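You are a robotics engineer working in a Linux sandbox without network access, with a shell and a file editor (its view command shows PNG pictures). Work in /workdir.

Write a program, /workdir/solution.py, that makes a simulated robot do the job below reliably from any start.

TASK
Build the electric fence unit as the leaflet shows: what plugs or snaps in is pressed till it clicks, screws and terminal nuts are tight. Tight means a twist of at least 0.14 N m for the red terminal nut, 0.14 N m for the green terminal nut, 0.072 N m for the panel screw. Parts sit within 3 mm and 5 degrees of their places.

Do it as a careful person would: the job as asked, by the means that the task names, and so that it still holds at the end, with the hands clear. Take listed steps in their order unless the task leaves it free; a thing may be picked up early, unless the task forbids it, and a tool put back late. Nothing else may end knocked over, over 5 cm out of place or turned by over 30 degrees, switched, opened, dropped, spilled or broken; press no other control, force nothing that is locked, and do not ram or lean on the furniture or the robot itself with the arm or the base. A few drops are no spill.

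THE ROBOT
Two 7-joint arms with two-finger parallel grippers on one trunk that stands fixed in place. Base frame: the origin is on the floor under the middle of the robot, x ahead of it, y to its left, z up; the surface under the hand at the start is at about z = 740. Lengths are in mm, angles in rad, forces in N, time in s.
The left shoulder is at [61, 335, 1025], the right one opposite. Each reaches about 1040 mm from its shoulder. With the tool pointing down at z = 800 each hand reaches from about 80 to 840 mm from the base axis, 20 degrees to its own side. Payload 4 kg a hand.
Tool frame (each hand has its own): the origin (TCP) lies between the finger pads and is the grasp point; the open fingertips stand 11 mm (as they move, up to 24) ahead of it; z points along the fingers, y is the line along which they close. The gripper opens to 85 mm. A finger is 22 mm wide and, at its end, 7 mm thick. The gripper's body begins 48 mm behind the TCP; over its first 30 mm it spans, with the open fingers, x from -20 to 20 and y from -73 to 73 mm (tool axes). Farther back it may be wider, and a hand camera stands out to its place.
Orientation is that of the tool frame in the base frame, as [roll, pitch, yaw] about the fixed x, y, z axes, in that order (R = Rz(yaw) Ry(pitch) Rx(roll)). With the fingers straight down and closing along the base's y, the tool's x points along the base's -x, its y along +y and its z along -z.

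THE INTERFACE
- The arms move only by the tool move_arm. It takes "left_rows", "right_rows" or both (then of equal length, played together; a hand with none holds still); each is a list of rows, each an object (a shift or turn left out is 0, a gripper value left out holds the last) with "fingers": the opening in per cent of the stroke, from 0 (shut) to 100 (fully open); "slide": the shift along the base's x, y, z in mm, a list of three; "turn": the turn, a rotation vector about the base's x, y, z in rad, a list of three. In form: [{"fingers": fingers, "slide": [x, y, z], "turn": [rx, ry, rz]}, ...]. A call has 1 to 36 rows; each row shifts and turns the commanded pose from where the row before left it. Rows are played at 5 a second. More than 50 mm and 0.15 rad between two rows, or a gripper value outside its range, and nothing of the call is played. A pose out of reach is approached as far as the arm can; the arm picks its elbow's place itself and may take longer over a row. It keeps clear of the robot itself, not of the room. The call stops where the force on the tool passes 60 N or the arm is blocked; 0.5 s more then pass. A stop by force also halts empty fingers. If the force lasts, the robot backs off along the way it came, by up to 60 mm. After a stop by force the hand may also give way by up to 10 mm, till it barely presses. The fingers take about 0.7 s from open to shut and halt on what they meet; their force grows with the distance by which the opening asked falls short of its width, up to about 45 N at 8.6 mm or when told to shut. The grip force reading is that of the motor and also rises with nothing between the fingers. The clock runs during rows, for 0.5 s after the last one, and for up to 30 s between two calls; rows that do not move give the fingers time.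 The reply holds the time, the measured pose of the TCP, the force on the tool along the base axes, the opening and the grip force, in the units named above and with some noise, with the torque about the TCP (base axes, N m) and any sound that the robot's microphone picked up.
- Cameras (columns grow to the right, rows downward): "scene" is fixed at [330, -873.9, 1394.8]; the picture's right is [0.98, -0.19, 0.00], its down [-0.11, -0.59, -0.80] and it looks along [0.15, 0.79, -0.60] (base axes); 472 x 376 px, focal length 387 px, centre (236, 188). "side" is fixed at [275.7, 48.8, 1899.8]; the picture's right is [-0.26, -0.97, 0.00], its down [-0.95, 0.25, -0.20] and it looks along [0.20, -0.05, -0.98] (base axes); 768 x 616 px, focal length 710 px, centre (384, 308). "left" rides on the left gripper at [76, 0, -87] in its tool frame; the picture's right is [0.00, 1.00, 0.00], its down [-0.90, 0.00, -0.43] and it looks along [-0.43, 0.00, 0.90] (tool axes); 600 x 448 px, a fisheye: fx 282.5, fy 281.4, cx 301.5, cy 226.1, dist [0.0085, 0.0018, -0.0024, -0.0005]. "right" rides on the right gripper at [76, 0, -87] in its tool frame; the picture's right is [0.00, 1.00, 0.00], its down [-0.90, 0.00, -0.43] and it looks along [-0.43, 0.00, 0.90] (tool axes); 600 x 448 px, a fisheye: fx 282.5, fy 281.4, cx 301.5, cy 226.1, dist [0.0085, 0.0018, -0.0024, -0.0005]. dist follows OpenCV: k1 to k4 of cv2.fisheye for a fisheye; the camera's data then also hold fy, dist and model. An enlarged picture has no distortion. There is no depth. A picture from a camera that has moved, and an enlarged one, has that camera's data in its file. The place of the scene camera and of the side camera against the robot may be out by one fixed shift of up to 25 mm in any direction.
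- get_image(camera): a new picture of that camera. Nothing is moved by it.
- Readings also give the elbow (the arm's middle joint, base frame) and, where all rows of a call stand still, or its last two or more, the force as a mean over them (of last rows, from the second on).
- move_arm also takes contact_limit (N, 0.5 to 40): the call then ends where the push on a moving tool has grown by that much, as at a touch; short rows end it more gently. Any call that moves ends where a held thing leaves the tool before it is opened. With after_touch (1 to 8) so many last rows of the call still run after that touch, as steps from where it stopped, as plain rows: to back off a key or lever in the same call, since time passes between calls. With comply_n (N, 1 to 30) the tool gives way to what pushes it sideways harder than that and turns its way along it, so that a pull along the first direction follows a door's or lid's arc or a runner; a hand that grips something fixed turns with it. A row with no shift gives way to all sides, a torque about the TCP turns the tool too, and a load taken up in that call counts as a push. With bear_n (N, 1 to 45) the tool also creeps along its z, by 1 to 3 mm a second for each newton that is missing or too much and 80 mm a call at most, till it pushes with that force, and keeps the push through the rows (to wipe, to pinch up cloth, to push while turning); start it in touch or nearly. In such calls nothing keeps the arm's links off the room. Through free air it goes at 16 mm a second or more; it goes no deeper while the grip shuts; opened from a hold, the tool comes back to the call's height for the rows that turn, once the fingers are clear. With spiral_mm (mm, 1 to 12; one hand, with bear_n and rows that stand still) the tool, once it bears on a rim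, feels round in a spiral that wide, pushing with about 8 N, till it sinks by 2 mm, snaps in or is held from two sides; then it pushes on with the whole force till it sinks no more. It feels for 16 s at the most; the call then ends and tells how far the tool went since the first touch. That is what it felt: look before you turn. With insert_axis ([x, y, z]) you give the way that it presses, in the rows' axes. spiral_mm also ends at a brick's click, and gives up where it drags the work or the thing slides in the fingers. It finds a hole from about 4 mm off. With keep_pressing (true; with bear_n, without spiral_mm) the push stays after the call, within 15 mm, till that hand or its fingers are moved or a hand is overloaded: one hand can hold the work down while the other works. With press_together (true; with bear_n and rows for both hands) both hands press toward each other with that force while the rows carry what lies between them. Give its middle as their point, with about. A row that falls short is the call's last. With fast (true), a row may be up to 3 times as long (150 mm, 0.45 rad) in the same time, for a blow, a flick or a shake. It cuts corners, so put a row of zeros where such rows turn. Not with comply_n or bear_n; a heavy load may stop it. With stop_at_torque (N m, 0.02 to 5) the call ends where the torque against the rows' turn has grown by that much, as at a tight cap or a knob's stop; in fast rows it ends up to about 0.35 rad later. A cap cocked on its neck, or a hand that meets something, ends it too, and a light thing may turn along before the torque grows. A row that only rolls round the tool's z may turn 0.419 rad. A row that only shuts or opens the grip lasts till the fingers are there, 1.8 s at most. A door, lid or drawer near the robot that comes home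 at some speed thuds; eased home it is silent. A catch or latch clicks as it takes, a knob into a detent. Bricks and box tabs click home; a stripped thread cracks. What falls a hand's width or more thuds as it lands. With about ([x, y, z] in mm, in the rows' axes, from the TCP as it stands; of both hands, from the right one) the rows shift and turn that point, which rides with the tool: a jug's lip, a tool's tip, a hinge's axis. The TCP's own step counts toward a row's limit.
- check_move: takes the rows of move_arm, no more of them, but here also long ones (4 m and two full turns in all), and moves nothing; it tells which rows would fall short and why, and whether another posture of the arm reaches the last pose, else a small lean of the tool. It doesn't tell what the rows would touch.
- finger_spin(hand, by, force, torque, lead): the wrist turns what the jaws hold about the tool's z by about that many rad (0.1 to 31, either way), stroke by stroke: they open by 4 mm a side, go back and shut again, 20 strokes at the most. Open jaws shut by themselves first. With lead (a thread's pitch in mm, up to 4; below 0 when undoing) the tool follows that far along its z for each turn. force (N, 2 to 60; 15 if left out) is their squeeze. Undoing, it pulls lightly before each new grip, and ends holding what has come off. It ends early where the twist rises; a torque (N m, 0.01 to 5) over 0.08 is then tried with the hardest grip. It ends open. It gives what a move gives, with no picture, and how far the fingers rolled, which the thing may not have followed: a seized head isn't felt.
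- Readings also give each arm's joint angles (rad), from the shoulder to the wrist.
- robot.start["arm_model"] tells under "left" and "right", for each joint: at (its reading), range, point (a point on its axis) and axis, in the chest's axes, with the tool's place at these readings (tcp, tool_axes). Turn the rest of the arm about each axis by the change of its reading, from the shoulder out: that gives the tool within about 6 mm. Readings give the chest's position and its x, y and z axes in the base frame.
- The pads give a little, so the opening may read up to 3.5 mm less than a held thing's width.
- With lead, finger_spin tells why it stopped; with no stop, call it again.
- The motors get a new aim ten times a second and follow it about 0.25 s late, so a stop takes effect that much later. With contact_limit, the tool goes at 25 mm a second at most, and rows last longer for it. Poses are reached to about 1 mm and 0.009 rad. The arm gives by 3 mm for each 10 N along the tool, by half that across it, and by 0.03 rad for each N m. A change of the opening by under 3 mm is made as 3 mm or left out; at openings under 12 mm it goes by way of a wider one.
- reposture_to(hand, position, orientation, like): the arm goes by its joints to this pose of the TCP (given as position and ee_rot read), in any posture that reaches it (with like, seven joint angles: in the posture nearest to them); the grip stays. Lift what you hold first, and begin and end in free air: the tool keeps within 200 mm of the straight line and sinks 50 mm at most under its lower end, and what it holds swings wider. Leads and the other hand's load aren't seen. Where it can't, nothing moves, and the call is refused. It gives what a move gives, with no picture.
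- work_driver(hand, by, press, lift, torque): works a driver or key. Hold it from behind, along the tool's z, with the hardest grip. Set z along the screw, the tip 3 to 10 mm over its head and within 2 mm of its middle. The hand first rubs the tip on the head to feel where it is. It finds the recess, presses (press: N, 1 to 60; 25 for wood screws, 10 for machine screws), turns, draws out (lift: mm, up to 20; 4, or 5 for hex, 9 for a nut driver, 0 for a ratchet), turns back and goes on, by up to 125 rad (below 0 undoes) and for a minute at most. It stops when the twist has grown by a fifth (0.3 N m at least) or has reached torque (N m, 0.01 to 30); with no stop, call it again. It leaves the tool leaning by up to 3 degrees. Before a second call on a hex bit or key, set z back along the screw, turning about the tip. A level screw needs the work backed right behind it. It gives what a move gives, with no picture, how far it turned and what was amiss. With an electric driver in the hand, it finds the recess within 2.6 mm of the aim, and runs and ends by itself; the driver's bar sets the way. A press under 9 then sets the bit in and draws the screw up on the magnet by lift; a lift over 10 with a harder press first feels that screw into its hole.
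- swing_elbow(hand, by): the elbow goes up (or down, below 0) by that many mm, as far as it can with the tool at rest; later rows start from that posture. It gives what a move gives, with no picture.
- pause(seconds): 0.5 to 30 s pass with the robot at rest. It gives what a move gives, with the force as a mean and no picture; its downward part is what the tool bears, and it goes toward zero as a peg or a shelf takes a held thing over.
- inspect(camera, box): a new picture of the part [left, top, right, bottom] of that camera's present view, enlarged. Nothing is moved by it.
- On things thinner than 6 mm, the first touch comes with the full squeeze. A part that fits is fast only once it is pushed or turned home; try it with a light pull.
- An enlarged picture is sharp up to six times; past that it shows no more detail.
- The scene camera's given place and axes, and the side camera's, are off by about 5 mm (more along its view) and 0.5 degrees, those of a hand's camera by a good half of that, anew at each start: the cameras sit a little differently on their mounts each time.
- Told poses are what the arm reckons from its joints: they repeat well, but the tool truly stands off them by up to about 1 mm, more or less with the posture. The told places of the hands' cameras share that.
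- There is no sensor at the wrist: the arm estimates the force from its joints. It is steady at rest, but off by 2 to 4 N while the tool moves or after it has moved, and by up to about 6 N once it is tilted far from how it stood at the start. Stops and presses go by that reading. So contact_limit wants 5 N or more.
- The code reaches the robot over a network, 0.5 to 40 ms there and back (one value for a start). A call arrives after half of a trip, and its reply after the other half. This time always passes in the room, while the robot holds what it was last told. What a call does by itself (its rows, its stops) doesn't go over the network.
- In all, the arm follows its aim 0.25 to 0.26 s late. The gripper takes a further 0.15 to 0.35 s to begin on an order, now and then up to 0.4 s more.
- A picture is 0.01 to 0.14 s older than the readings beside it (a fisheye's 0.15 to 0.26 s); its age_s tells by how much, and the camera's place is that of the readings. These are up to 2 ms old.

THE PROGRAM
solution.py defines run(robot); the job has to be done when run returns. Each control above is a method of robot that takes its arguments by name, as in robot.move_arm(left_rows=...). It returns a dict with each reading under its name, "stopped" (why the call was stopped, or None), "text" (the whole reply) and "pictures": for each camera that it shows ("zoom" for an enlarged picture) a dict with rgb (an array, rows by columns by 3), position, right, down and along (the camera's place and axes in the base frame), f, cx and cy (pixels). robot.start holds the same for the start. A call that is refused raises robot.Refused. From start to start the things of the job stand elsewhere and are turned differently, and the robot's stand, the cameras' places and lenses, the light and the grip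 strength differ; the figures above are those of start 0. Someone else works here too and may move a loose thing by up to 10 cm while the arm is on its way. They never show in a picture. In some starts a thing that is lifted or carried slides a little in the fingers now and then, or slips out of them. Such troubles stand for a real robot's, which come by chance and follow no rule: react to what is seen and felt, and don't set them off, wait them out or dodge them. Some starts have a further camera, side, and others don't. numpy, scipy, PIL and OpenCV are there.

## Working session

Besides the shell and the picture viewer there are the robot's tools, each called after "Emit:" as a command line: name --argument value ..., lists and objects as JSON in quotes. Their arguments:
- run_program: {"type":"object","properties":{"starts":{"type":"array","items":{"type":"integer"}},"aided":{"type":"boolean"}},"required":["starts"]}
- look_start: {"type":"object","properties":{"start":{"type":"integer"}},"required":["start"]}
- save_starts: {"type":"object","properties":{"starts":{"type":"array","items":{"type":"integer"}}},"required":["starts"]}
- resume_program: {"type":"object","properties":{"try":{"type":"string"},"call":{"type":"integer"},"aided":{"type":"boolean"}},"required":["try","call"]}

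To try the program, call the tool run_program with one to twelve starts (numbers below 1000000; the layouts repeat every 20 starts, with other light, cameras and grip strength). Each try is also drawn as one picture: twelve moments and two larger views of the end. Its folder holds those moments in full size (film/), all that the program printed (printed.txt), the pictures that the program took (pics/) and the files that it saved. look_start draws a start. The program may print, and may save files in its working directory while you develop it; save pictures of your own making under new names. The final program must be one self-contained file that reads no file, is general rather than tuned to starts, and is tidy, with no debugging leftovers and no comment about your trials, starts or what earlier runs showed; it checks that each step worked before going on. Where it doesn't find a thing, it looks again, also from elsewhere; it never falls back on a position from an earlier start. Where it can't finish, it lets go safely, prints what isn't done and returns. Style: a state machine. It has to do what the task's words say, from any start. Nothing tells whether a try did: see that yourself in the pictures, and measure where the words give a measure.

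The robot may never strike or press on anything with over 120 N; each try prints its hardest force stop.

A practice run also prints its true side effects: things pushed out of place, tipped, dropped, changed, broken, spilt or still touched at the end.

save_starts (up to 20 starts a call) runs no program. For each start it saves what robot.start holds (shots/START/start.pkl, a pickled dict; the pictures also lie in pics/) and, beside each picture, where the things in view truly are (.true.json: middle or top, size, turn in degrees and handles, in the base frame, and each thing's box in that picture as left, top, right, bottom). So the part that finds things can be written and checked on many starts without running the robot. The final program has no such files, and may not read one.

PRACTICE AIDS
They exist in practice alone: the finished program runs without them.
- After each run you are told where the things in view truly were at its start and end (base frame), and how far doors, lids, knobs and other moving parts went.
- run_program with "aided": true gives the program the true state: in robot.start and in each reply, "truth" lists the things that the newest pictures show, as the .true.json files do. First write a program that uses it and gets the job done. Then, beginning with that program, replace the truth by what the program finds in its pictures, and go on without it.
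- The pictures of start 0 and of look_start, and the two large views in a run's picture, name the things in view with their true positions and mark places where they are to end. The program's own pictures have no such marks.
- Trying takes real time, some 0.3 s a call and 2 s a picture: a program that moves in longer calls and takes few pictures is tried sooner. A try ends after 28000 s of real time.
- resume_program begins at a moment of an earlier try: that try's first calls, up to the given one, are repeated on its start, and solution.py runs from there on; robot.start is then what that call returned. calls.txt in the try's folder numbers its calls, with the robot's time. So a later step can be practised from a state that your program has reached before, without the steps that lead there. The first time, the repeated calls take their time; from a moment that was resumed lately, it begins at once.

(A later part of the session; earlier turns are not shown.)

```bash
cd /workdir; cat dev/sv.py; ls runs/031_start139/*.vw | sed 's/.*\///' | tr '\n' ' ' | cut -c1-3000; echo; dev/lg 031_start139 546 625 all | cut -c1-230
```

```text
"""sv.py RUNDIR cols size n1 n2 ... [-n] : montage of debug views"""
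from dv import *
a=[x for x in sys.argv[1:] if x!='-n']
show([f'{a[0]}/v{int(n):03d}_*' for n in a[3:]],int(a[1]),int(a[2]),'-n' not in sys.argv)
v001_locate_transformer.vw v002_locate_transformer.vw v003_calib_transformer.vw v004_calib_transformer.vw v005_calib_transformer.vw v006_calib_transformer.vw v007_calib_transformer.vw v008_calib_transformer.vw v009_calib_transformer.vw v010_calib_transformer.vw v011_survey_transformer.vw v012_survey_transformer.vw v013_survey_transformer.vw v014_survey_transformer.vw v015_survey_transformer.vw v016_survey_transformer.vw v017_survey_transformer.vw v018_survey_transformer.vw v019_survey_transformer.vw v020_survey_transformer.vw v021_survey_transformer.vw v022_survey_transformer.vw v023_survey_transformer.vw v024_survey_transformer.vw v025_survey_transformer.vw v026_survey_transformer.vw v027_survey_transformer.vw v028_survey_transformer.vw v029_survey_transformer.vw v030_survey_transformer.vw v031_survey_transformer.vw v032_survey_transformer.vw v033_survey_transformer.vw v034_survey_transformer.vw v035_survey_transformer.vw v036_survey_transformer.vw v037_survey_transformer.vw v038_survey_transformer.vw v039_survey_transformer.vw v040_survey_transformer.vw v041_survey_transformer.vw v042_survey_transformer.vw v043_survey_transformer.vw v044_survey_transformer.vw v045_survey_transformer.vw v046_survey_transformer.vw v047_sight_transformer.vw v048_hover_transformer.vw v049_held_transformer.vw v050_parent_transformer.vw v051_parent_transformer.vw v052_parent_transformer.vw v053_parent_transformer.vw v054_verify_transformer.vw v055_sight_capacitor.vw v056_hover_capacitor.vw v057_held_capacitor.vw v058_parent_capacitor.vw v059_parent_capacitor.vw v060_parent_capacitor.vw v061_parent_capacitor.vw v062_verify_capacitor.vw v063_sight_battery.vw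 v064_hover_battery.vw v065_held_battery.vw v066_parent_battery.vw v067_parent_battery.vw v068_parent_battery.vw v069_parent_battery.vw v070_verify_battery.vw v071_sight_board.vw v072_hover_board.vw v073_held_board.vw v074_parent_board.vw v075_parent_board.vw v076_parent_board.vw v077_parent_board.vw v078_verify_board.vw v079_sight_siren.vw v080_hover_siren.vw v081_held_siren.vw v082_parent_siren.vw v083_parent_siren.vw v084_held_siren.vw v085_parent_siren.vw v086_parent_siren.vw v087_held_siren.vw v088_held_siren.vw v089_parent_siren.vw v090_parent_siren.vw v091_parent_siren.vw v092_parent_siren.vw v093_verify_siren.vw v094_sight_relay.vw v095_blade_relay.vw v096_hover_relay.vw v097_held_relay.vw v098_parent_relay.vw v099_parent_relay.vw v100_parent_relay.vw v101_parent_relay.vw v102_verify_relay.vw v103_sight_redfuse.vw v104_hover_redfuse.vw v105_held_redfuse.vw v106_parent_redfuse.vw v107_parent_redfuse.vw v108_parent_redfuse.vw v109_parent_redfuse.vw v110_verify_redfuse.vw v111_sight_yellowfuse.vw v112_hidden_yellowfuse.vw v113_held_yellowfuse.vw v114_parent_yellowfuse.vw v115_parent_yellowfuse.vw v116_parent_yellowfuse.vw v117_parent_yellowfuse.vw v118_verify_yellowfuse.vw v119_sight_panel.vw v120_hover_panel.vw v121_held_panel.vw v122_verify_panel.vw v123_sight_screw.vw v124_hover_screw.vw v125_search_screw.vw

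      ~546.5 l [ 455.  -285.7  774.1] F [-0.1 -1.1 -0.5] w 17.2 tw 0.8 q [ 0.9  1.3 -0.7  0.5  0.7  1.3 -1. ]
546 == take screw
      ~547.9 l [ 455.  -285.8  775.2] F [-1.6 -1.5 -0.8] w 8.7 tw 0.8 q [ 0.9  1.3 -0.7  0.5  0.7  1.3 -1. ]
      ~549.0 l [ 455.3 -285.7  795.6] F [-0.6 -1.3 -1.7] w 8.7 tw 0.8 q [ 0.9  1.3 -0.7  0.5  0.7  1.4 -1. ]
549 == carry screw
      ~551.1 l [ 454.7 -285.7  909.4] F [ 0.  -0.9 -0.7] w 8.7 tw 0.8 q [ 0.9  1.2 -0.7  0.4  0.7  1.6 -0.9]
      ~556.0 l [639.2 258.7 912.1] F [-0.8 -0.5 -1.6] w 0.0 tw -0.1 q [-0.3  0.8 -0.9  1.3  0.7  1.2 -0.3] {'stopped': 'stopped in row 22 (left hand): the held thing left the tool; the commanded pose is now the
556 SETBACK the left hand was stopped: stopped in row 22 (left hand): the held thing left the tool; the commanded pose is now the measured one
556 == recover screw
      ~557.3 l [639.2 258.6 912. ] F [-0.7 -0.6 -1.6] w 0.0 tw -0.1 q [-0.3  0.8 -0.9  1.3  0.7  1.2 -0.3]
      ~558.4 l [639.2 258.7 912. ] F [-0.7 -0.6 -1.6] w 14.0 tw -0.1 q [-0.3  0.8 -0.9  1.3  0.7  1.2 -0.3]
      ~560.0 l [639.2 258.  962.6] F [-0.8 -0.8 -1.1] w 14.0 tw -0.1 q [-0.3  0.8 -0.9  1.2  0.6  1.3 -0.3]
560 == search screw
      ~561.5 l [561.9 209.8 968.1] F [-1.2 -0.7 -0.8] w 85.1 tw -0.0 q [-0.2  0.7 -0.9  1.3  0.6  1.3 -0.4]
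      ~563.1 l [671.8 208.9 968. ] F [-1.1  0.  -0.4] w 85.1 tw 0.0 q [-0.1  0.9 -0.8  0.8  0.6  1.6 -0.3]
      ~564.7 l [670.7 313.8 968.6] F [ 1.4 -0.6 -1. ] w 85.1 tw 0.0 q [-0.3  0.9 -0.8  0.9  0.6  1.5 -0.3]
      ~566.3 l [561.4 313.9 969.1] F [ 0.7 -1.7 -0.4] w 85.1 tw 0.0 q [-0.5  0.7 -0.9  1.4  0.5  1.3 -0.4]
566 sighting screw [653.31 151.75 834.22] 0 0.7 doubt 0.0
566 stock screw [653.31 151.75 826.22] 0 0 0.7
566 sighting screw [650.91 258.26 831.2 ] 0 0.46 doubt 0.0
566 sighting screw [542.83 274.6  748.  ] 180 0.0 doubt 0.0 taken
566 == choose screw [real 888 cpu 65 MB 500]
566 == sight screw
      ~572.6 l [612.3 163.7 954.6] F [-0.1 -1.3 -0.7] w 85.1 tw 0.0 q [-0.1  0.9 -0.9  1.1  0.6  1.4 -0.4]
      ~575.9 l [673.2 198.3 938. ] F [-0.2 -0.6 -1.5] w 85.1 tw 1.2 q [-0.1  1.  -0.7  0.7  0.2  1.6 -1.4]
      ~580.3 l [659.4 113.6 942.8] F [ 0.1  0.  -0.5] w 85.1 tw -0.6 q [ 0.3  1.1 -0.7  0.5  0.8  1.8  0.4]
580     askew 111:2.9/0.22 72:2.3/0.18 161:2.1/0.19 151:1.9/0.17 21:1.3/0.09 114:0.7/0.07
580   made out askew 0.47
580   sight [-19.45   1.9   15.97] -13.1 lean 111 0.47
580 == prepare screw
580   rough 6726 60
580   plan left via [522.08 374.51] tilt 111 rough cost 10.5 grasp 5.0 17 lean [ 0. -0.  0.] [0. 0. 0.]
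580 == approach screw
      ~602.4 l [641.9 152.7 899.7] F [ 0.  -0.9 -1. ] w 25.3 tw -1.3 q [-0.1  1.  -1.   1.   0.8  1.4  0.8]
602   hidden 0.0
      ~603.8 l [641.8 154.4 899.6] F [0.1 0.6 0.8] w 25.3 tw -1.3 q [-0.1  1.  -1.   1.   0.8  1.4  0.8]
      ~606.5 l [641.8 153.6 859.8] F [-0.5 -0.3 -0.2] w 25.3 tw -1.3 q [-0.1  1.1 -0.9  1.1  0.8  1.3  0.8]
606 == take screw
      ~607.8 l [641.  153.3 860. ] F [-2.7  0.   0.9] w 15.6 tw -1.3 q [-0.1  1.1 -0.9  1.1  0.8  1.3  0.8]
      ~609.1 l [641.  153.4 870.9] F [-3.7 -0.2 -4.9] w 15.6 tw -1.3 q [-0.1  1.  -1.   1.1  0.8  1.4  0.8]
      ~610.2 l [642.  153.6 892.2] F [-0.2 -1.4 -4.5] w 15.6 tw -1.3 q [-0.1  1.  -1.   1.   0.8  1.4  0.8]
610 == carry screw
      ~611.0 l [641.6 154.  898.8] F [-0.9 -1.5 -3.4] w 15.6 tw -1.3 q [-0.1  1.  -1.   1.   0.8  1.4  0.8]
      ~614.4 l [522.7 381.9 899.3] F [ 0.5 -0.3 -3.2] w 15.6 tw -0.1 q [-0.6  0.6 -0.7  1.6  0.5  1.  -0.3]
      ~619.3 l [522.5 380.9 793.2] F [ 0.  -1.3 -4.1] w 15.6 tw -0.1 q [-0.5  0.8 -0.6  1.8  0.6  0.8 -0.4]
619 == align screw
      ~620.0 l [522.6 381.  793.5] F [ 0.  -1.3 -4. ] w 15.6 tw -0.1 q [-0.5  0.8 -0.6  1.8  0.6  0.8 -0.4]
620   in hand [-7.02  1.38  0.36] raw 3.6 [-0.04  0.01  0.  ] 0.07 0.1
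      ~621.6 l [522.8 381.7 793.1] F [-0.4 -0.9 -3.6] w 15.6 tw -0.1 q [-0.5  0.8 -0.6  1.8  0.6  0.8 -0.4]
622 == insert screw
      ~622.6 l [522.8 381.7 791.7] F [ 0.8 -0.4 -2.9] w 15.6 tw -0.1 q [-0.5  0.8 -0.6  1.8  0.6  0.8 -0.4] {'stopped': "stopped in row 3 (left hand): the force on the tool changed by as much as was asked; the 
623   touch 22.7 False
623 == release screw
      ~624.0 l [522.2 382.3 791.8] F [ 0.9 -0.8 -0.9] w 22.1 tw -0.1 q [-0.5  0.8 -0.6  1.8  0.6  0.8 -0.4]
625 == sight screw
```

View /workdir/runs/031_start139/film.png

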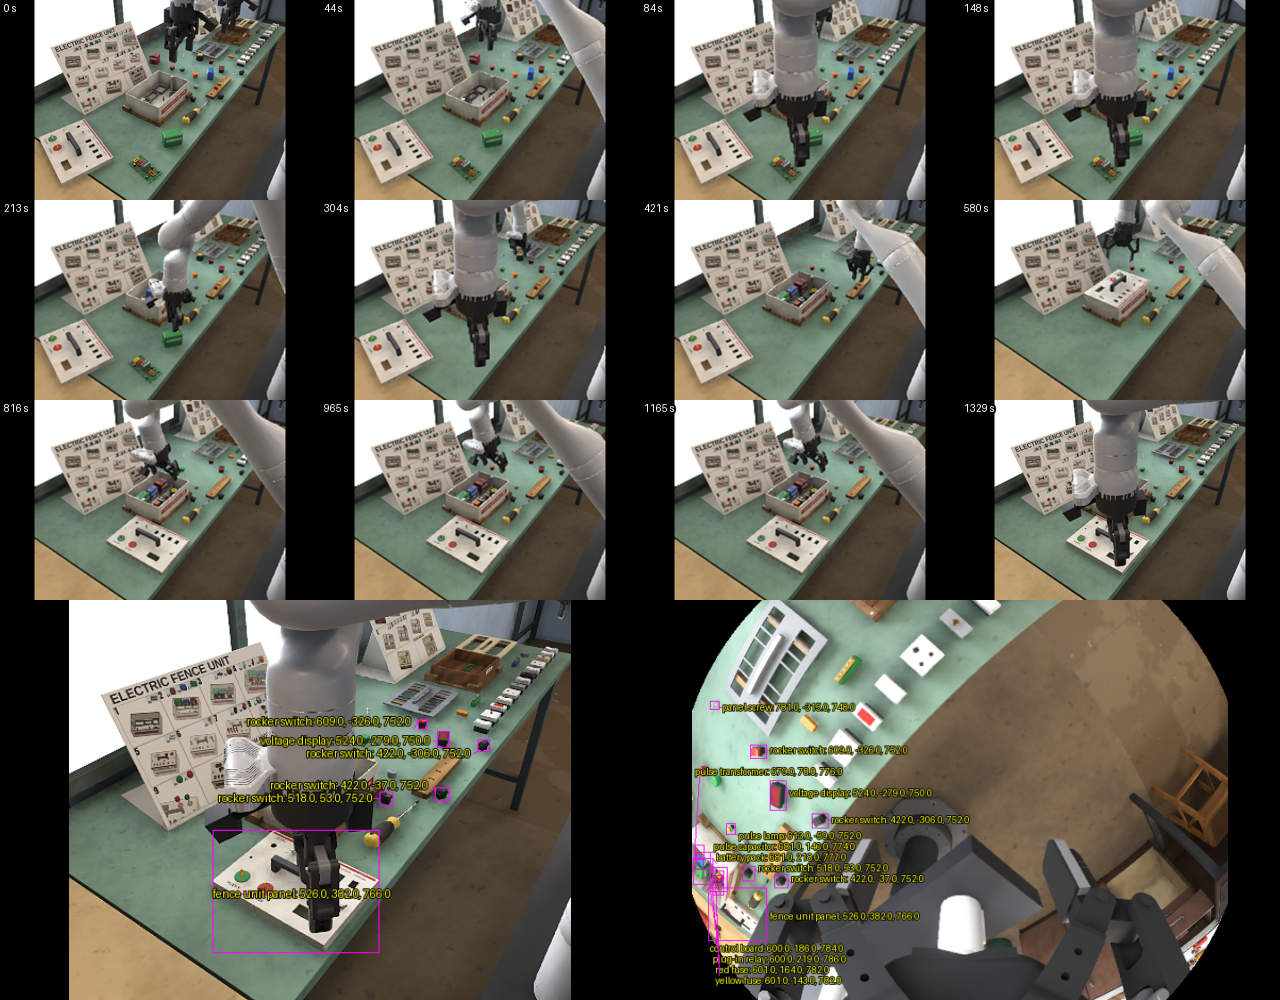

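```bash
cd /workdir; cat dev/dbg.py; ls runs/031_start139/ | grep -v '^v0\|^v1[01]' | tr '\n' ' '; ls runs/031_start139/pics | wc -l; ls runs/031_start139/pics | tail -400 | head -60 | tr '\n' ' '; du -sh runs/031_start139; df -h /workdir
```

```text
import pickle, time as _time, traceback, base64, zlib
np.set_printoptions(precision=2, suppress=True, linewidth=200)
_D = dict(t=0.0, n=0, t0=_time.time())
def _log(*a):
    with open('log.txt', 'a') as f: print(*a, file=f)
def _state(job):
    b = job.bench
    return dict(housing=b.housing, fitted=[(k.name, T) for k, T in b.fitted], loose=[(p.kind.name, p.pose, p.sure) for p in b.loose], rack=b.rack, slots={k.name: T for k, T in b.slots.items()},
                table=b.table, unknown=b.unknown, clutter=b.clutter, todo=len(job.todo), hand=job.hand.name, t=_D['t'], hands={h.name: (h.mount, h.table_rgb, h.shoulder) for h in job.hands})
def note(*a, job=None):
    _log(f"{_D['t']:.0f}", *a, *([f'[real {_time.time()-_D["t0"]:.0f} cpu {_time.process_time():.0f} MB {__import__("resource").getrusage(0).ru_maxrss//1024}]'] if job and a[1] == 'choose' else []))
    if job is not None and a[1] == 'choose':
        open(f"state_{_D['t']:06.1f}_{len(STEPS)-len(job.todo):02d}.z", 'wb').write(zlib.compress(pickle.dumps(_state(job))))
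def trace(h, r):
    _D['t'] = r.get('time', _D['t'])
    extra = {k: v for k, v in r.items() if v is not None and not k.startswith(('left_', 'right_', 'chest', 'arm_')) and k not in ('text', 'pictures', 'time') and 'joints allow' not in k}
    _log(f"      ~{_D['t']:.1f}", h.name[0], h.position.round(1), 'F', h.force, 'w', h.opening, 'tw', round(h.twist(h.pose), 1), 'q', np.array(r[h.name + '_joint angles']).round(1), extra or '')
def keep(job, name, views, items):
    for v in views if job.todo else ():
        _D['n'] += 1
        f = f"v{_D['n']:03d}_{name}_{job.todo[0].kind.name.replace(' ', '')}"
        pickle.dump(dict(jpg=cv2.imencode('.jpg', v.image.rgb, [1, 96])[1], lens=vars(v.lens), tool=v.tool, camera=v.camera, table_rgb=v.image.table_rgb, opening=job.hand.opening,
                         items=[(_name(m), T) for m, T in items or []], blockers=[(_name(m), T) for m, T in v.blockers], held=job.held), open(f + '.vw', 'wb'))
def _kinds(): return {k.name: k for k in globals().values() if isinstance(k, Kind)}
def _name(m):
    for k in _kinds().values():
        if k.model is m: return k.name
    return 'rack' if m is RACK else 'empty' if m is EMPTY_HOUSING else 'fingers'
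RESUME = None
import os
if 'FAST' in globals():
    def tighten(self):
        self.progress.fast = True; return self.verify
    Job.tighten = tighten
    MOST_SETBACKS = 5
    _stop = Job.stop
    def stop(self):
        if len(self.todo) > 1 and self.todo[0].kind not in (PANEL, BOARD) and self.held is None and self.bench.housing is not None:
            note('SKIPPED', self.todo.pop(0).kind.name); self.progress = Progress()
            return self.choose
        return _stop(self)
    Job.stop = stop
def run(robot):
    try:
        if RESUME is None: return Job(robot).run()
        st = pickle.loads(zlib.decompress(base64.b64decode(RESUME))); K = _kinds()
        class R:
            def __init__(s): s.start = dict(robot.start); s.start.setdefault('arm_model', {n: {'point': [None, v[2] - np.array(robot.start['chest position'])]} for n, v in st['hands'].items()})
            def __getattr__(s, k): return getattr(robot, k)
        job = Job(R()); b = job.bench
        b.housing, b.rack, b.table, b.unknown = st['housing'], st['rack'], st['table'], st['unknown']
        b.slots = {K[n]: T for n, T in st.get('slots', {}).items()}
        b.clutter = st.get('clutter', b.unknown > TABLE)
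        b.fitted = [(K[n], T) for n, T in st['fitted']]
        for n, T, known in st['loose']: b.loose.append(Part(K[n], T, known))
        for h in job.hands:
            h.mount, h.table_rgb, _ = st['hands'][h.name]
            if h.name == st['hand']: job.hand = h
        job.todo = job.todo[len(STEPS) - st['todo']:][:RESUME_STEPS]; job.relief = b.relief(); job.state = job.choose; job.run()
    except Exception:
        _log(traceback.format_exc()); raise
calls.txt film film.png log.txt pics printed.txt solution.py state_0096.6_00.z state_0161.2_01.z state_0202.8_02.z state_0243.7_03.z state_0276.8_04.z state_0352.8_05.z state_0402.2_06.z state_0446.3_07.z state_0487.0_08.z state_0523.3_09.z state_0566.3_09.z state_0649.8_09.z state_0703.5_09.z state_0767.5_09.z state_0844.3_09.z state_0913.6_09.z state_0987.0_09.z state_1054.4_09.z state_1116.8_09.z state_1183.7_09.z state_1263.2_09.z v120_hover_panel.vw v121_held_panel.vw v122_verify_panel.vw v123_sight_screw.vw v124_hover_screw.vw v125_search_screw.vw v126_search_screw.vw v127_search_screw.vw v128_search_screw.vw v129_slant_screw.vw v130_slant_screw.vw v131_slant_screw.vw v132_sight_screw.vw v133_hidden_screw.vw v134_held_screw.vw v135_slant_screw.vw v136_slant_screw.vw v137_slant_screw.vw v138_sight_screw.vw v139_search_screw.vw v140_search_screw.vw v141_search_screw.vw v142_search_screw.vw v143_slant_screw.vw v144_slant_screw.vw v145_slant_screw.vw v146_sight_screw.vw v147_hidden_screw.vw v148_search_screw.vw v149_search_screw.vw v150_search_screw.vw v151_search_screw.vw v152_slant_screw.vw v153_slant_screw.vw v154_slant_screw.vw v155_sight_screw.vw v156_hidden_screw.vw v157_search_screw.vw v158_search_screw.vw v159_search_screw.vw v160_search_screw.vw v161_slant_screw.vw v162_slant_screw.vw v163_slant_screw.vw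 v164_sight_screw.vw v165_hidden_screw.vw v166_search_screw.vw v167_search_screw.vw v168_search_screw.vw v169_search_screw.vw v170_slant_screw.vw v171_slant_screw.vw v172_slant_screw.vw v173_sight_screw.vw v174_hidden_screw.vw v175_search_screw.vw v176_search_screw.vw v177_search_screw.vw v178_search_screw.vw v179_slant_screw.vw v180_slant_screw.vw v181_slant_screw.vw v182_sight_screw.vw v183_hidden_screw.vw v184_search_screw.vw v185_search_screw.vw v186_search_screw.vw v187_search_screw.vw v188_slant_screw.vw v189_slant_screw.vw v190_slant_screw.vw v191_sight_screw.vw v192_hidden_screw.vw v193_search_screw.vw v194_search_screw.vw v195_search_screw.vw v196_search_screw.vw v197_slant_screw.vw v198_slant_screw.vw v199_slant_screw.vw v200_sight_screw.vw v201_hidden_screw.vw v202_search_screw.vw v203_search_screw.vw v204_search_screw.vw v205_search_screw.vw v206_slant_screw.vw v207_slant_screw.vw v208_slant_screw.vw v209_sight_screw.vw v210_hidden_screw.vw v211_search_screw.vw v212_search_screw.vw v213_search_screw.vw v214_search_screw.vw v215_slant_screw.vw v216_slant_screw.vw v217_slant_screw.vw v218_sight_screw.vw v219_hidden_screw.vw v220_search_screw.vw v221_search_screw.vw v222_search_screw.vw v223_search_screw.vw v224_slant_screw.vw v225_slant_screw.vw v226_slant_screw.vw v227_sight_screw.vw v228_hidden_screw.vw 430
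031_zoom.json 031_zoom.png 034_zoom.json 034_zoom.png 035_left.json 035_left.png 037_zoom.json 037_zoom.png 038_left.json 038_left.png 040_zoom.json 040_zoom.png 041_left.json 041_left.png 044_zoom.json 044_zoom.png 045_left.json 045_left.png 047_zoom.json 047_zoom.png 048_left.json 048_left.png 050_zoom.json 050_zoom.png 051_left.json 051_left.png 054_zoom.json 054_zoom.png 055_left.json 055_left.png 057_zoom.json 057_zoom.png 058_left.json 058_left.png 060_zoom.json 060_zoom.png 061_left.json 061_left.png 065_zoom.json 065_zoom.png 066_right.json 066_right.png 069_zoom.json 069_zoom.png 070_right.json 070_right.png 072_zoom.json 072_zoom.png 073_right.json 073_right.png 075_zoom.json 075_zoom.png 076_right.json 076_right.png 079_zoom.json 079_zoom.png 080_right.json 080_right.png 082_zoom.json 082_zoom.png 115M	runs/031_start139
Filesystem      Size  Used Avail Use% Mounted on
/dev/vda        252G  8.8G   73G  11% /
```

```bash
cd /workdir/dev; python3 sv.py 031_start139 4 480 125 126 127 128 129 130 131 139 -n
```

```text
(no output)
```

View /workdir/pics/m.png

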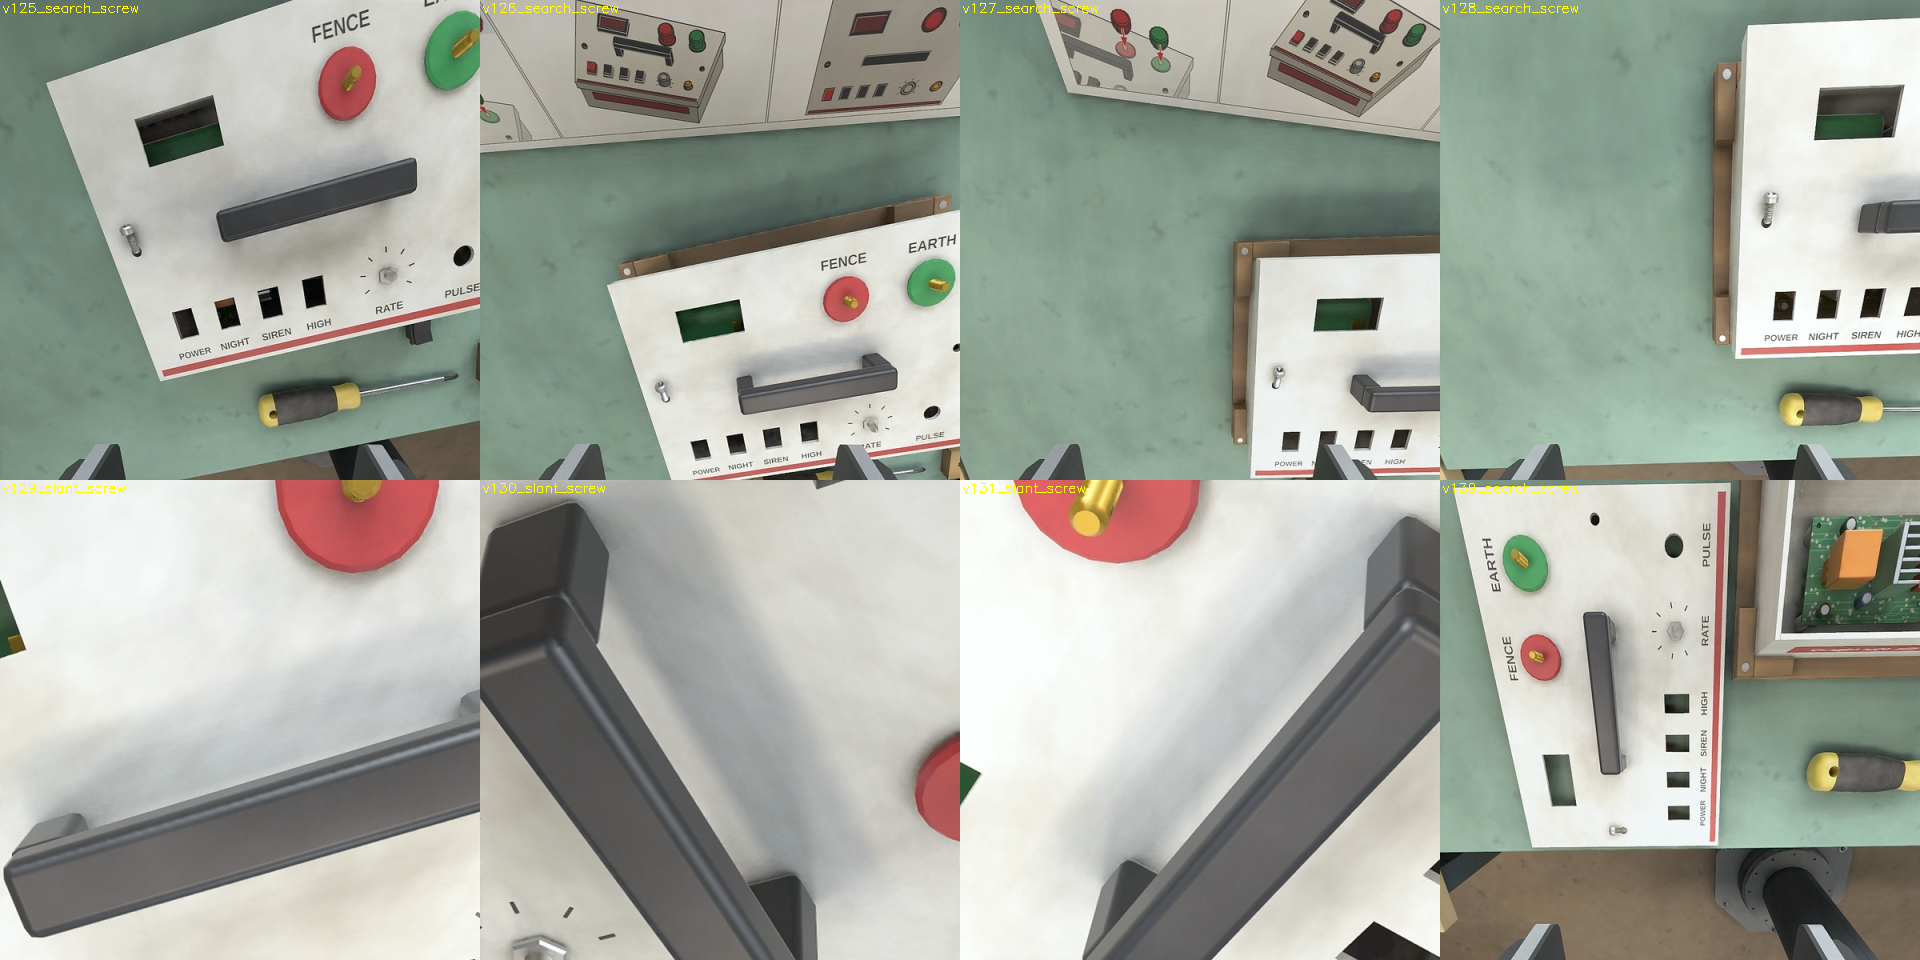

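```bash
cd /workdir; python3 dev/odd.py 031_start120 031_start124 031_start127 031_start129 031_start131 031_start133 031_start136 031_start138 | cut -c1-170
```

```text
--- 031_start120
     97 stock display [365.15 -281.57 739.4] 12 0 0.54
    board 245 hover [-2.5 -3.45 0.34] -4.2 0.03
    board 245 SETBACK the board is no longer where it was
    board 248 == search board
    yellow fuse 417 hidden 0.41
    screw 494 hidden 0.0
    black rocker 1068 plan right direct cost 14.2 grasp 2.0 24 lean [11.99 -0.03 0.] [12. 0.06 0.]
    black rocker 1091 == withdraw black rocker
    black rocker 1099 == push black rocker
    black rocker 1108 pushed 0.4 True
    lamp 1242 == withdraw lamp
    display ~1300.7 {'heard': 'pop'}
    display 1302 == push display
    display 1311 pushed 0.9 True
    display 1313 parent [3.71 -0.19 0.48] 0.13 0.48
    display 1313 verify display [-4.34 0.62 -2.88] [-0.02 -0.04 0.14] 0.99
    red nut 1332 parent [-3.81 0.41 0.27] 0.24 0.6
--- 031_start124
    transformer ~139.9 {'stopped': 'stopped in row 4 (right hand): the held thing left the tool; the commanded pose is now the measured one', 'heard': 't
    transformer 140 SETBACK the right hand was stopped: stopped in row 4 (right hand): the held thing left the tool; the commanded pose is now the mea
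    transformer 144 == search transformer
    yellow fuse 441 hidden 0.41
    lamp 1458 == withdraw lamp
--- 031_start127
    transformer 153 == withdraw transformer
    transformer 156 in hand [0.08 -0.09 -3.82] raw -3.9 [0.37 -0.06 -0.07] 1.0 1.0
    transformer 168 beside [0.05 0.46 -0.81] 0.2 0.89
    yellow fuse 427 hidden 0.41
--- 031_start129
    capacitor 182 verify capacitor [0.27 1.05 1.71] [-0.65 -0.52 0.02] 0.76
    relay 344 == withdraw relay
    red fuse 386 hidden 0.41
    red fuse 407 == withdraw red fuse
    yellow fuse 432 hidden 0.41
    yellow fuse 456 == withdraw yellow fuse
    black rocker 1104 plan left via [502. 122.] tilt 0 cost 2.9 grasp 0.5 18 lean [-2.68 -5.31 0.] [-4.24 -4.24 0.]
    black rocker 1138 sight [1.17 -0.38 -25.22] 169.9 lean 0 0.78
    lamp 1301 plan right via [422. -18.] tilt 0 cost 6.9 grasp 1.2 15 lean [-0.02 -20.08 0.] [14.14 -14.14 0.]
    display 1382 plan right via [442. 2.] tilt 0 cost 1.2 grasp 0.0 28 lean [-4.11 4.44 0.] [0. 6. 0.]
    red nut 1737 parent [-0.47 -0.27 -2.11] 0.2 0.79
--- 031_start131
    relay 324 hover [4.18 4.19 0.] -13.8 0.0
    relay 324 SETBACK the relay is no longer where it was
    relay 327 == search relay
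    relay 334 stock relay [520.89 -373.86 751.23] 165 90 0.32
    relay 349 sight [-8.43 2.62 -28.02] 67.0 lean 36 0.68
    relay 349 plan right via [522. 202.] tilt 0 cost 3.7 grasp 0.5 22 lean [4.12 15.13 0.] [14.14 -14.14 0.]
    relay 411 sight [0.44 -0.58 -31.77] -115.0 lean 0 0.89
    red fuse 467 hidden 0.41
    red fuse 486 == withdraw red fuse
    yellow fuse 508 hidden 0.41
    display 1686 hover [0.01 -0.32 -0.58] 0.0 0.37
    display 1718 verify display [0.38 -0.66 2.57] [-0.05 0.17 -0.06] 0.99
--- 031_start133
    siren 314 == withdraw siren
    siren 335 beside [0.41 0.11 -1.02] 0.8 0.94
    red fuse 392 hidden 0.41
    yellow fuse 428 hidden 0.41
    screw 534 == withdraw screw
    screw 544 beside [-0.12 0.75 6.5] 0.2 0.97
--- 031_start136
    transformer 144 in hand [-0.05 -0.3 -5.87] raw -6.0 [0.81 0.08 0.03] 0.99 0.98
    capacitor 183 SETBACK the capacitor has left the fingers
    capacitor 187 == search capacitor
    capacitor 214 made out askew 0.75
    capacitor 214 sight [0.14 1.61 -11.08] -0.0 lean 0 0.75
    capacitor 214 plan left via [442.04 61.97] tilt 0 rough cost 1.3 grasp 0.9 30 lean [0. 0. 0.] [0. 0. 0.]
    capacitor 250 hidden 0.86
    battery 358 SETBACK the battery has left the fingers
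    battery 362 == search battery
    battery 383 made out askew 0.82
    battery 383 sight [-0.02 -2.92 -10.87] 0.2 lean 1 0.82
    battery 383 plan left via [442.39 62.15] tilt 1 rough cost 2.2 grasp 0.2 38 lean [0. 0. 0.] [0. 0. 0.]
    battery 419 hidden 0.93
    battery 456 sight [-0.38 0.13 -54.38] -171.6 lean 0 0.77
    battery 478 in hand [-0.35 0.34 -6.98] raw -7.1 [0.04 -0.03 0.24] 0.49 0.9
    relay 582 hover [-2.93 2.87 0.] 12.4 0.0
    relay 582 SETBACK the relay is no longer where it was
    relay 585 == search relay
    relay 606 sight [-1.99 25.49 -0.18] 0.3 lean 90 0.85
    relay 606 plan right via [542. -218.] tilt 0 cost 15.1 grasp 1.5 22.0 lean [22.89 26.91 0.] [38.89 -38.89 0.]
    relay 653 sight [1.19 0.94 -30.62] -178.9 lean 0 0.81
    relay 665 blade 5.9
    yellow fuse 746 hidden 0.41
    yellow fuse 768 == withdraw yellow fuse
    black rocker 1717 == push black rocker
    black rocker 1731 pushed -0.1 True
    black rocker 1739 plan right via [442. 62.] tilt 0 cost 0.7 grasp 0.5 18 lean [0.04 -0.09 0.] [-0. 0. 0.]
    black rocker 1780 sight [0.91 0.04 -23.95] -28.6 lean 0 0.87
    display 1918 in hand [0.07 -0.14 -4.1] raw -4.1 [-0.07 -0.11 -0.16] 0.93 0.92
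--- 031_start138
    red fuse 396 == withdraw red fuse
    yellow fuse 419 hidden 0.41
    screw 497 hidden 0.0
    display ~1281.1 {'heard': 'pop'}
    display 1282 == push display
    display 1291 pushed 1.1 True
    display 1293 verify display [0.14 -0.53 1.84] [-0.03 -0.28 0.05] 0.99
```

```bash
cd /workdir; ls runs/031_start135/*screw*.vw | sed 's/.*\///;s/_screw.vw//' | tr '\n' ' ' | cut -c1-2500; cat src/s20_models.py | sed -n 60,139p
```

```text
v123_sight v124_hover v125_search v126_search v127_search v128_search v129_slant v130_slant v131_slant v132_sight v133_hover v134_held v135_slant v136_slant v137_slant v138_sight v139_hover v140_search v141_search v142_search v143_search v144_slant v145_slant v146_slant v147_sight v148_hover v149_search v150_search v151_search v152_search v153_slant v154_slant v155_slant v156_sight v157_hover v158_held v159_slant v160_slant v161_slant v162_sight v163_hover v164_search v165_search v166_search v167_search v168_slant v169_slant v170_slant v171_sight v172_hover v173_search v174_search v175_search v176_search v177_slant v178_slant v179_slant v180_sight v181_hover v182_held v183_slant v184_slant v185_slant v186_sight v187_hover v188_held v189_slant v190_slant v191_slant v192_sight v193_hover v194_held v195_slant v196_slant v197_slant v198_sight v199_search v200_search v201_search v202_search v203_slant v204_slant v205_slant v206_sight v207_hover v208_held v209_slant v210_slant v211_slant v212_sight v213_search v214_search v215_search v216_search v217_survey v218_survey v219_survey v220_survey v221_survey v222_survey v223_survey v224_survey v225_survey v226_survey v227_survey v228_survey v229_survey v230_survey v231_survey v232_survey v233_survey v234_survey v235_survey v236_survey v237_survey v238_survey v239_survey v240_survey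 v241_survey v242_survey v243_survey v244_survey v245_survey v246_survey v247_survey v248_survey v249_survey v250_survey v251_survey v252_survey v253_slant v254_slant v255_slant v256_sight v257_hover v258_held v259_slant v260_slant v261_slant v262_sight v263_hover v264_held v265_slant v266_slant v267_slant v268_sight v269_hover v270_search v271_search v272_search v273_search v274_slant v275_slant v276_slant v277_sight v278_hover v279_held v280_parent v281_parent v282_held v283_parent v284_parent v285_held v286_parent v287_parent v288_parent v289_parent v290_verify v291_sight v292_hover v293_held v294_parent v295_parent v296_held v297_parent v298_parent v299_held v300_parent v301_parent v302_parent v303_parent v304_verify 
def relay_model():
    return Model([rounded_box(22, 22, 7, 29, 0.9, "orange"), plug(4.2, 14.2, 7, "any")])


def panel_model():
    z = PANEL_TOP
    solids = [box(178, 248, 0, z, "white"), rounded_box(16, 102, 42, 52, 1.5, "black", edges="outline")]
    solids += [box(15, 10, z, 43, "black", (0, y), "none") for y in (46, -46)]
    solids += [box(5, 236, z - 1, z + 0.1, "red", (-83, 0), "none")]
    solids += [turned([(29.7, z), (29.7, z + 2)], colour, at) for colour, at in STUDS.items()]
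    solids += [turned([(6, z), (6, 38)], "any", at, "none", 8) for at in (*STUDS.values(), (-52, -46))]
    holes = [rectangle(19.8, 13.8, z, at) for at in ROCKER_HOLES] + [circle(5.6, z, at, 12) for at in POSTS]
    holes += [rectangle(22.4, 44.4, z, (52, 62)), circle(12.4, z, (-52, -94))]
    return Model(solids + [Solid(np.vstack([hole, hole - UP]), "any", "none") for hole in holes], holes)


def screw_model():
    return Model([turned([(3.6, 0), (4.8, 0.7), (4.8, 12)], "metal", sides=12),
                  turned([(9, 12), (9, 14.4), (7.2, 16)], "metal", sides=12)])


def rocker_model(colour):
    halves = [Solid([(x, y, z) for y in (7.2, -7.2) for x, z in ((0, 17), (0, 21.2), (end, 17), (end, 23.7))], colour)
              for end in (10.5, -10.5)]
    return Model([plug(19.2, 13.2, 13, "black"), rounded_box(24, 18, 13, 17.7, 0.7, "black"), *halves])


def knob_model():
    return Model([turned([(22.5, 0), (21.8, 16.2)], "grey"), turned([(13.8, 16), (13.8, 16.8)], "grey"),
                  turned([(6, -0.05), (6, 1)], "black", sides=12)])


def lamp_model():
    return Model([turned([(9.6, 0), (12, 1.2), (12, 11)], "black"),
                  turned([(15, 11), (18, 12.2), (18, 13.8), (15, 15)], "any"),
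                  turned([(11, 15), (15, 17.5), (15, 22), (9, 25)], "amber")])


def display_model():
    return Model([plug(22, 44, 12, "black"), rounded_box(28, 50, 12, 20.3, 0.8, "black"), box(19.2, 42, 19, 20.8, "red")])


def nut_model(colour):
    return Model([turned([(19.8, 0), (19.8, 4.5)], colour),
                  turned([(19.8, 4.5), (25.8, 7), (25.8, 19), (21.8, 21)], colour)])


def tip_length(opening):
    """How far the fingertips stand ahead of the TCP."""
    return math.sqrt(57.15 ** 2 - (opening / 2 - 5.1) ** 2) - 32.2


@functools.lru_cache(None)
def gripper_model(opening, with_body=True):
    """The hand in its tool frame."""
    tip, inner = tip_length(opening), opening / 2
    solids = []
    for side in (1, -1):
        def piece(half_width, outline):
            return Solid([(x, side * y, z) for x in (half_width, -half_width) for y, z in outline], "black")
        solids += [piece(11, [(inner, tip), (inner + 7.5, tip), (inner + 12.7, tip - 5), (inner + 13.3, tip - 41), (inner, tip - 41)]),
                   piece(13.5, [(inner + 3, tip - 38), (inner + 14, tip - 38.5), (inner + 29, tip - 46), (inner + 33.5, tip - 53), (inner + 3, tip - 56)]),
                   piece(19.5, [(inner + 2, tip - 48), (inner + 14, tip - 48), (20, -90), (6, -80)]),
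                   piece(13.5, [(inner + 33.5, tip - 53), (inner + 18, tip - 48), (30, -95), (63 + 0.12 * opening, -64 - 0.28 * opening), (66, -100)])]
    if with_body:
        solids += [box(40, 76, -92, -48, "black"), turned([(80, -150), (80, -92)], "black", sides=8), box(19, 32, -118, -80.5, "black", (-45, 0)),
                   box(66, 50, -120, -80, "black", (68, 0)), box(130, 110, -330, -130, "white", (17, 0))]
    return Model(solids)


@functools.lru_cache(None)
def gripper_points(opening):
    """Points on the hand's edges, and which of them lie behind the fingers' ends."""
    points = gripper_model(opening).edge_points(4.0)
    return points, points[:, 2] < tip_length(opening) - 25


EMPTY_HOUSING = housing_model(with_inside=True)
RELAY_BODY, RELAY_BLADE = (Model([solid]) for solid in relay_model().solids)
RACK = Model([box(42, 216, 0, 16, "wood")])
```

```bash
cd /workdir/dev; python3 sv.py 031_start135 6 320 129 130 131 133 134 135 136 137 139 144 145 146 148 157 158 181 182 187 188 193 194 195 196 197
```

```text
(no output)
```

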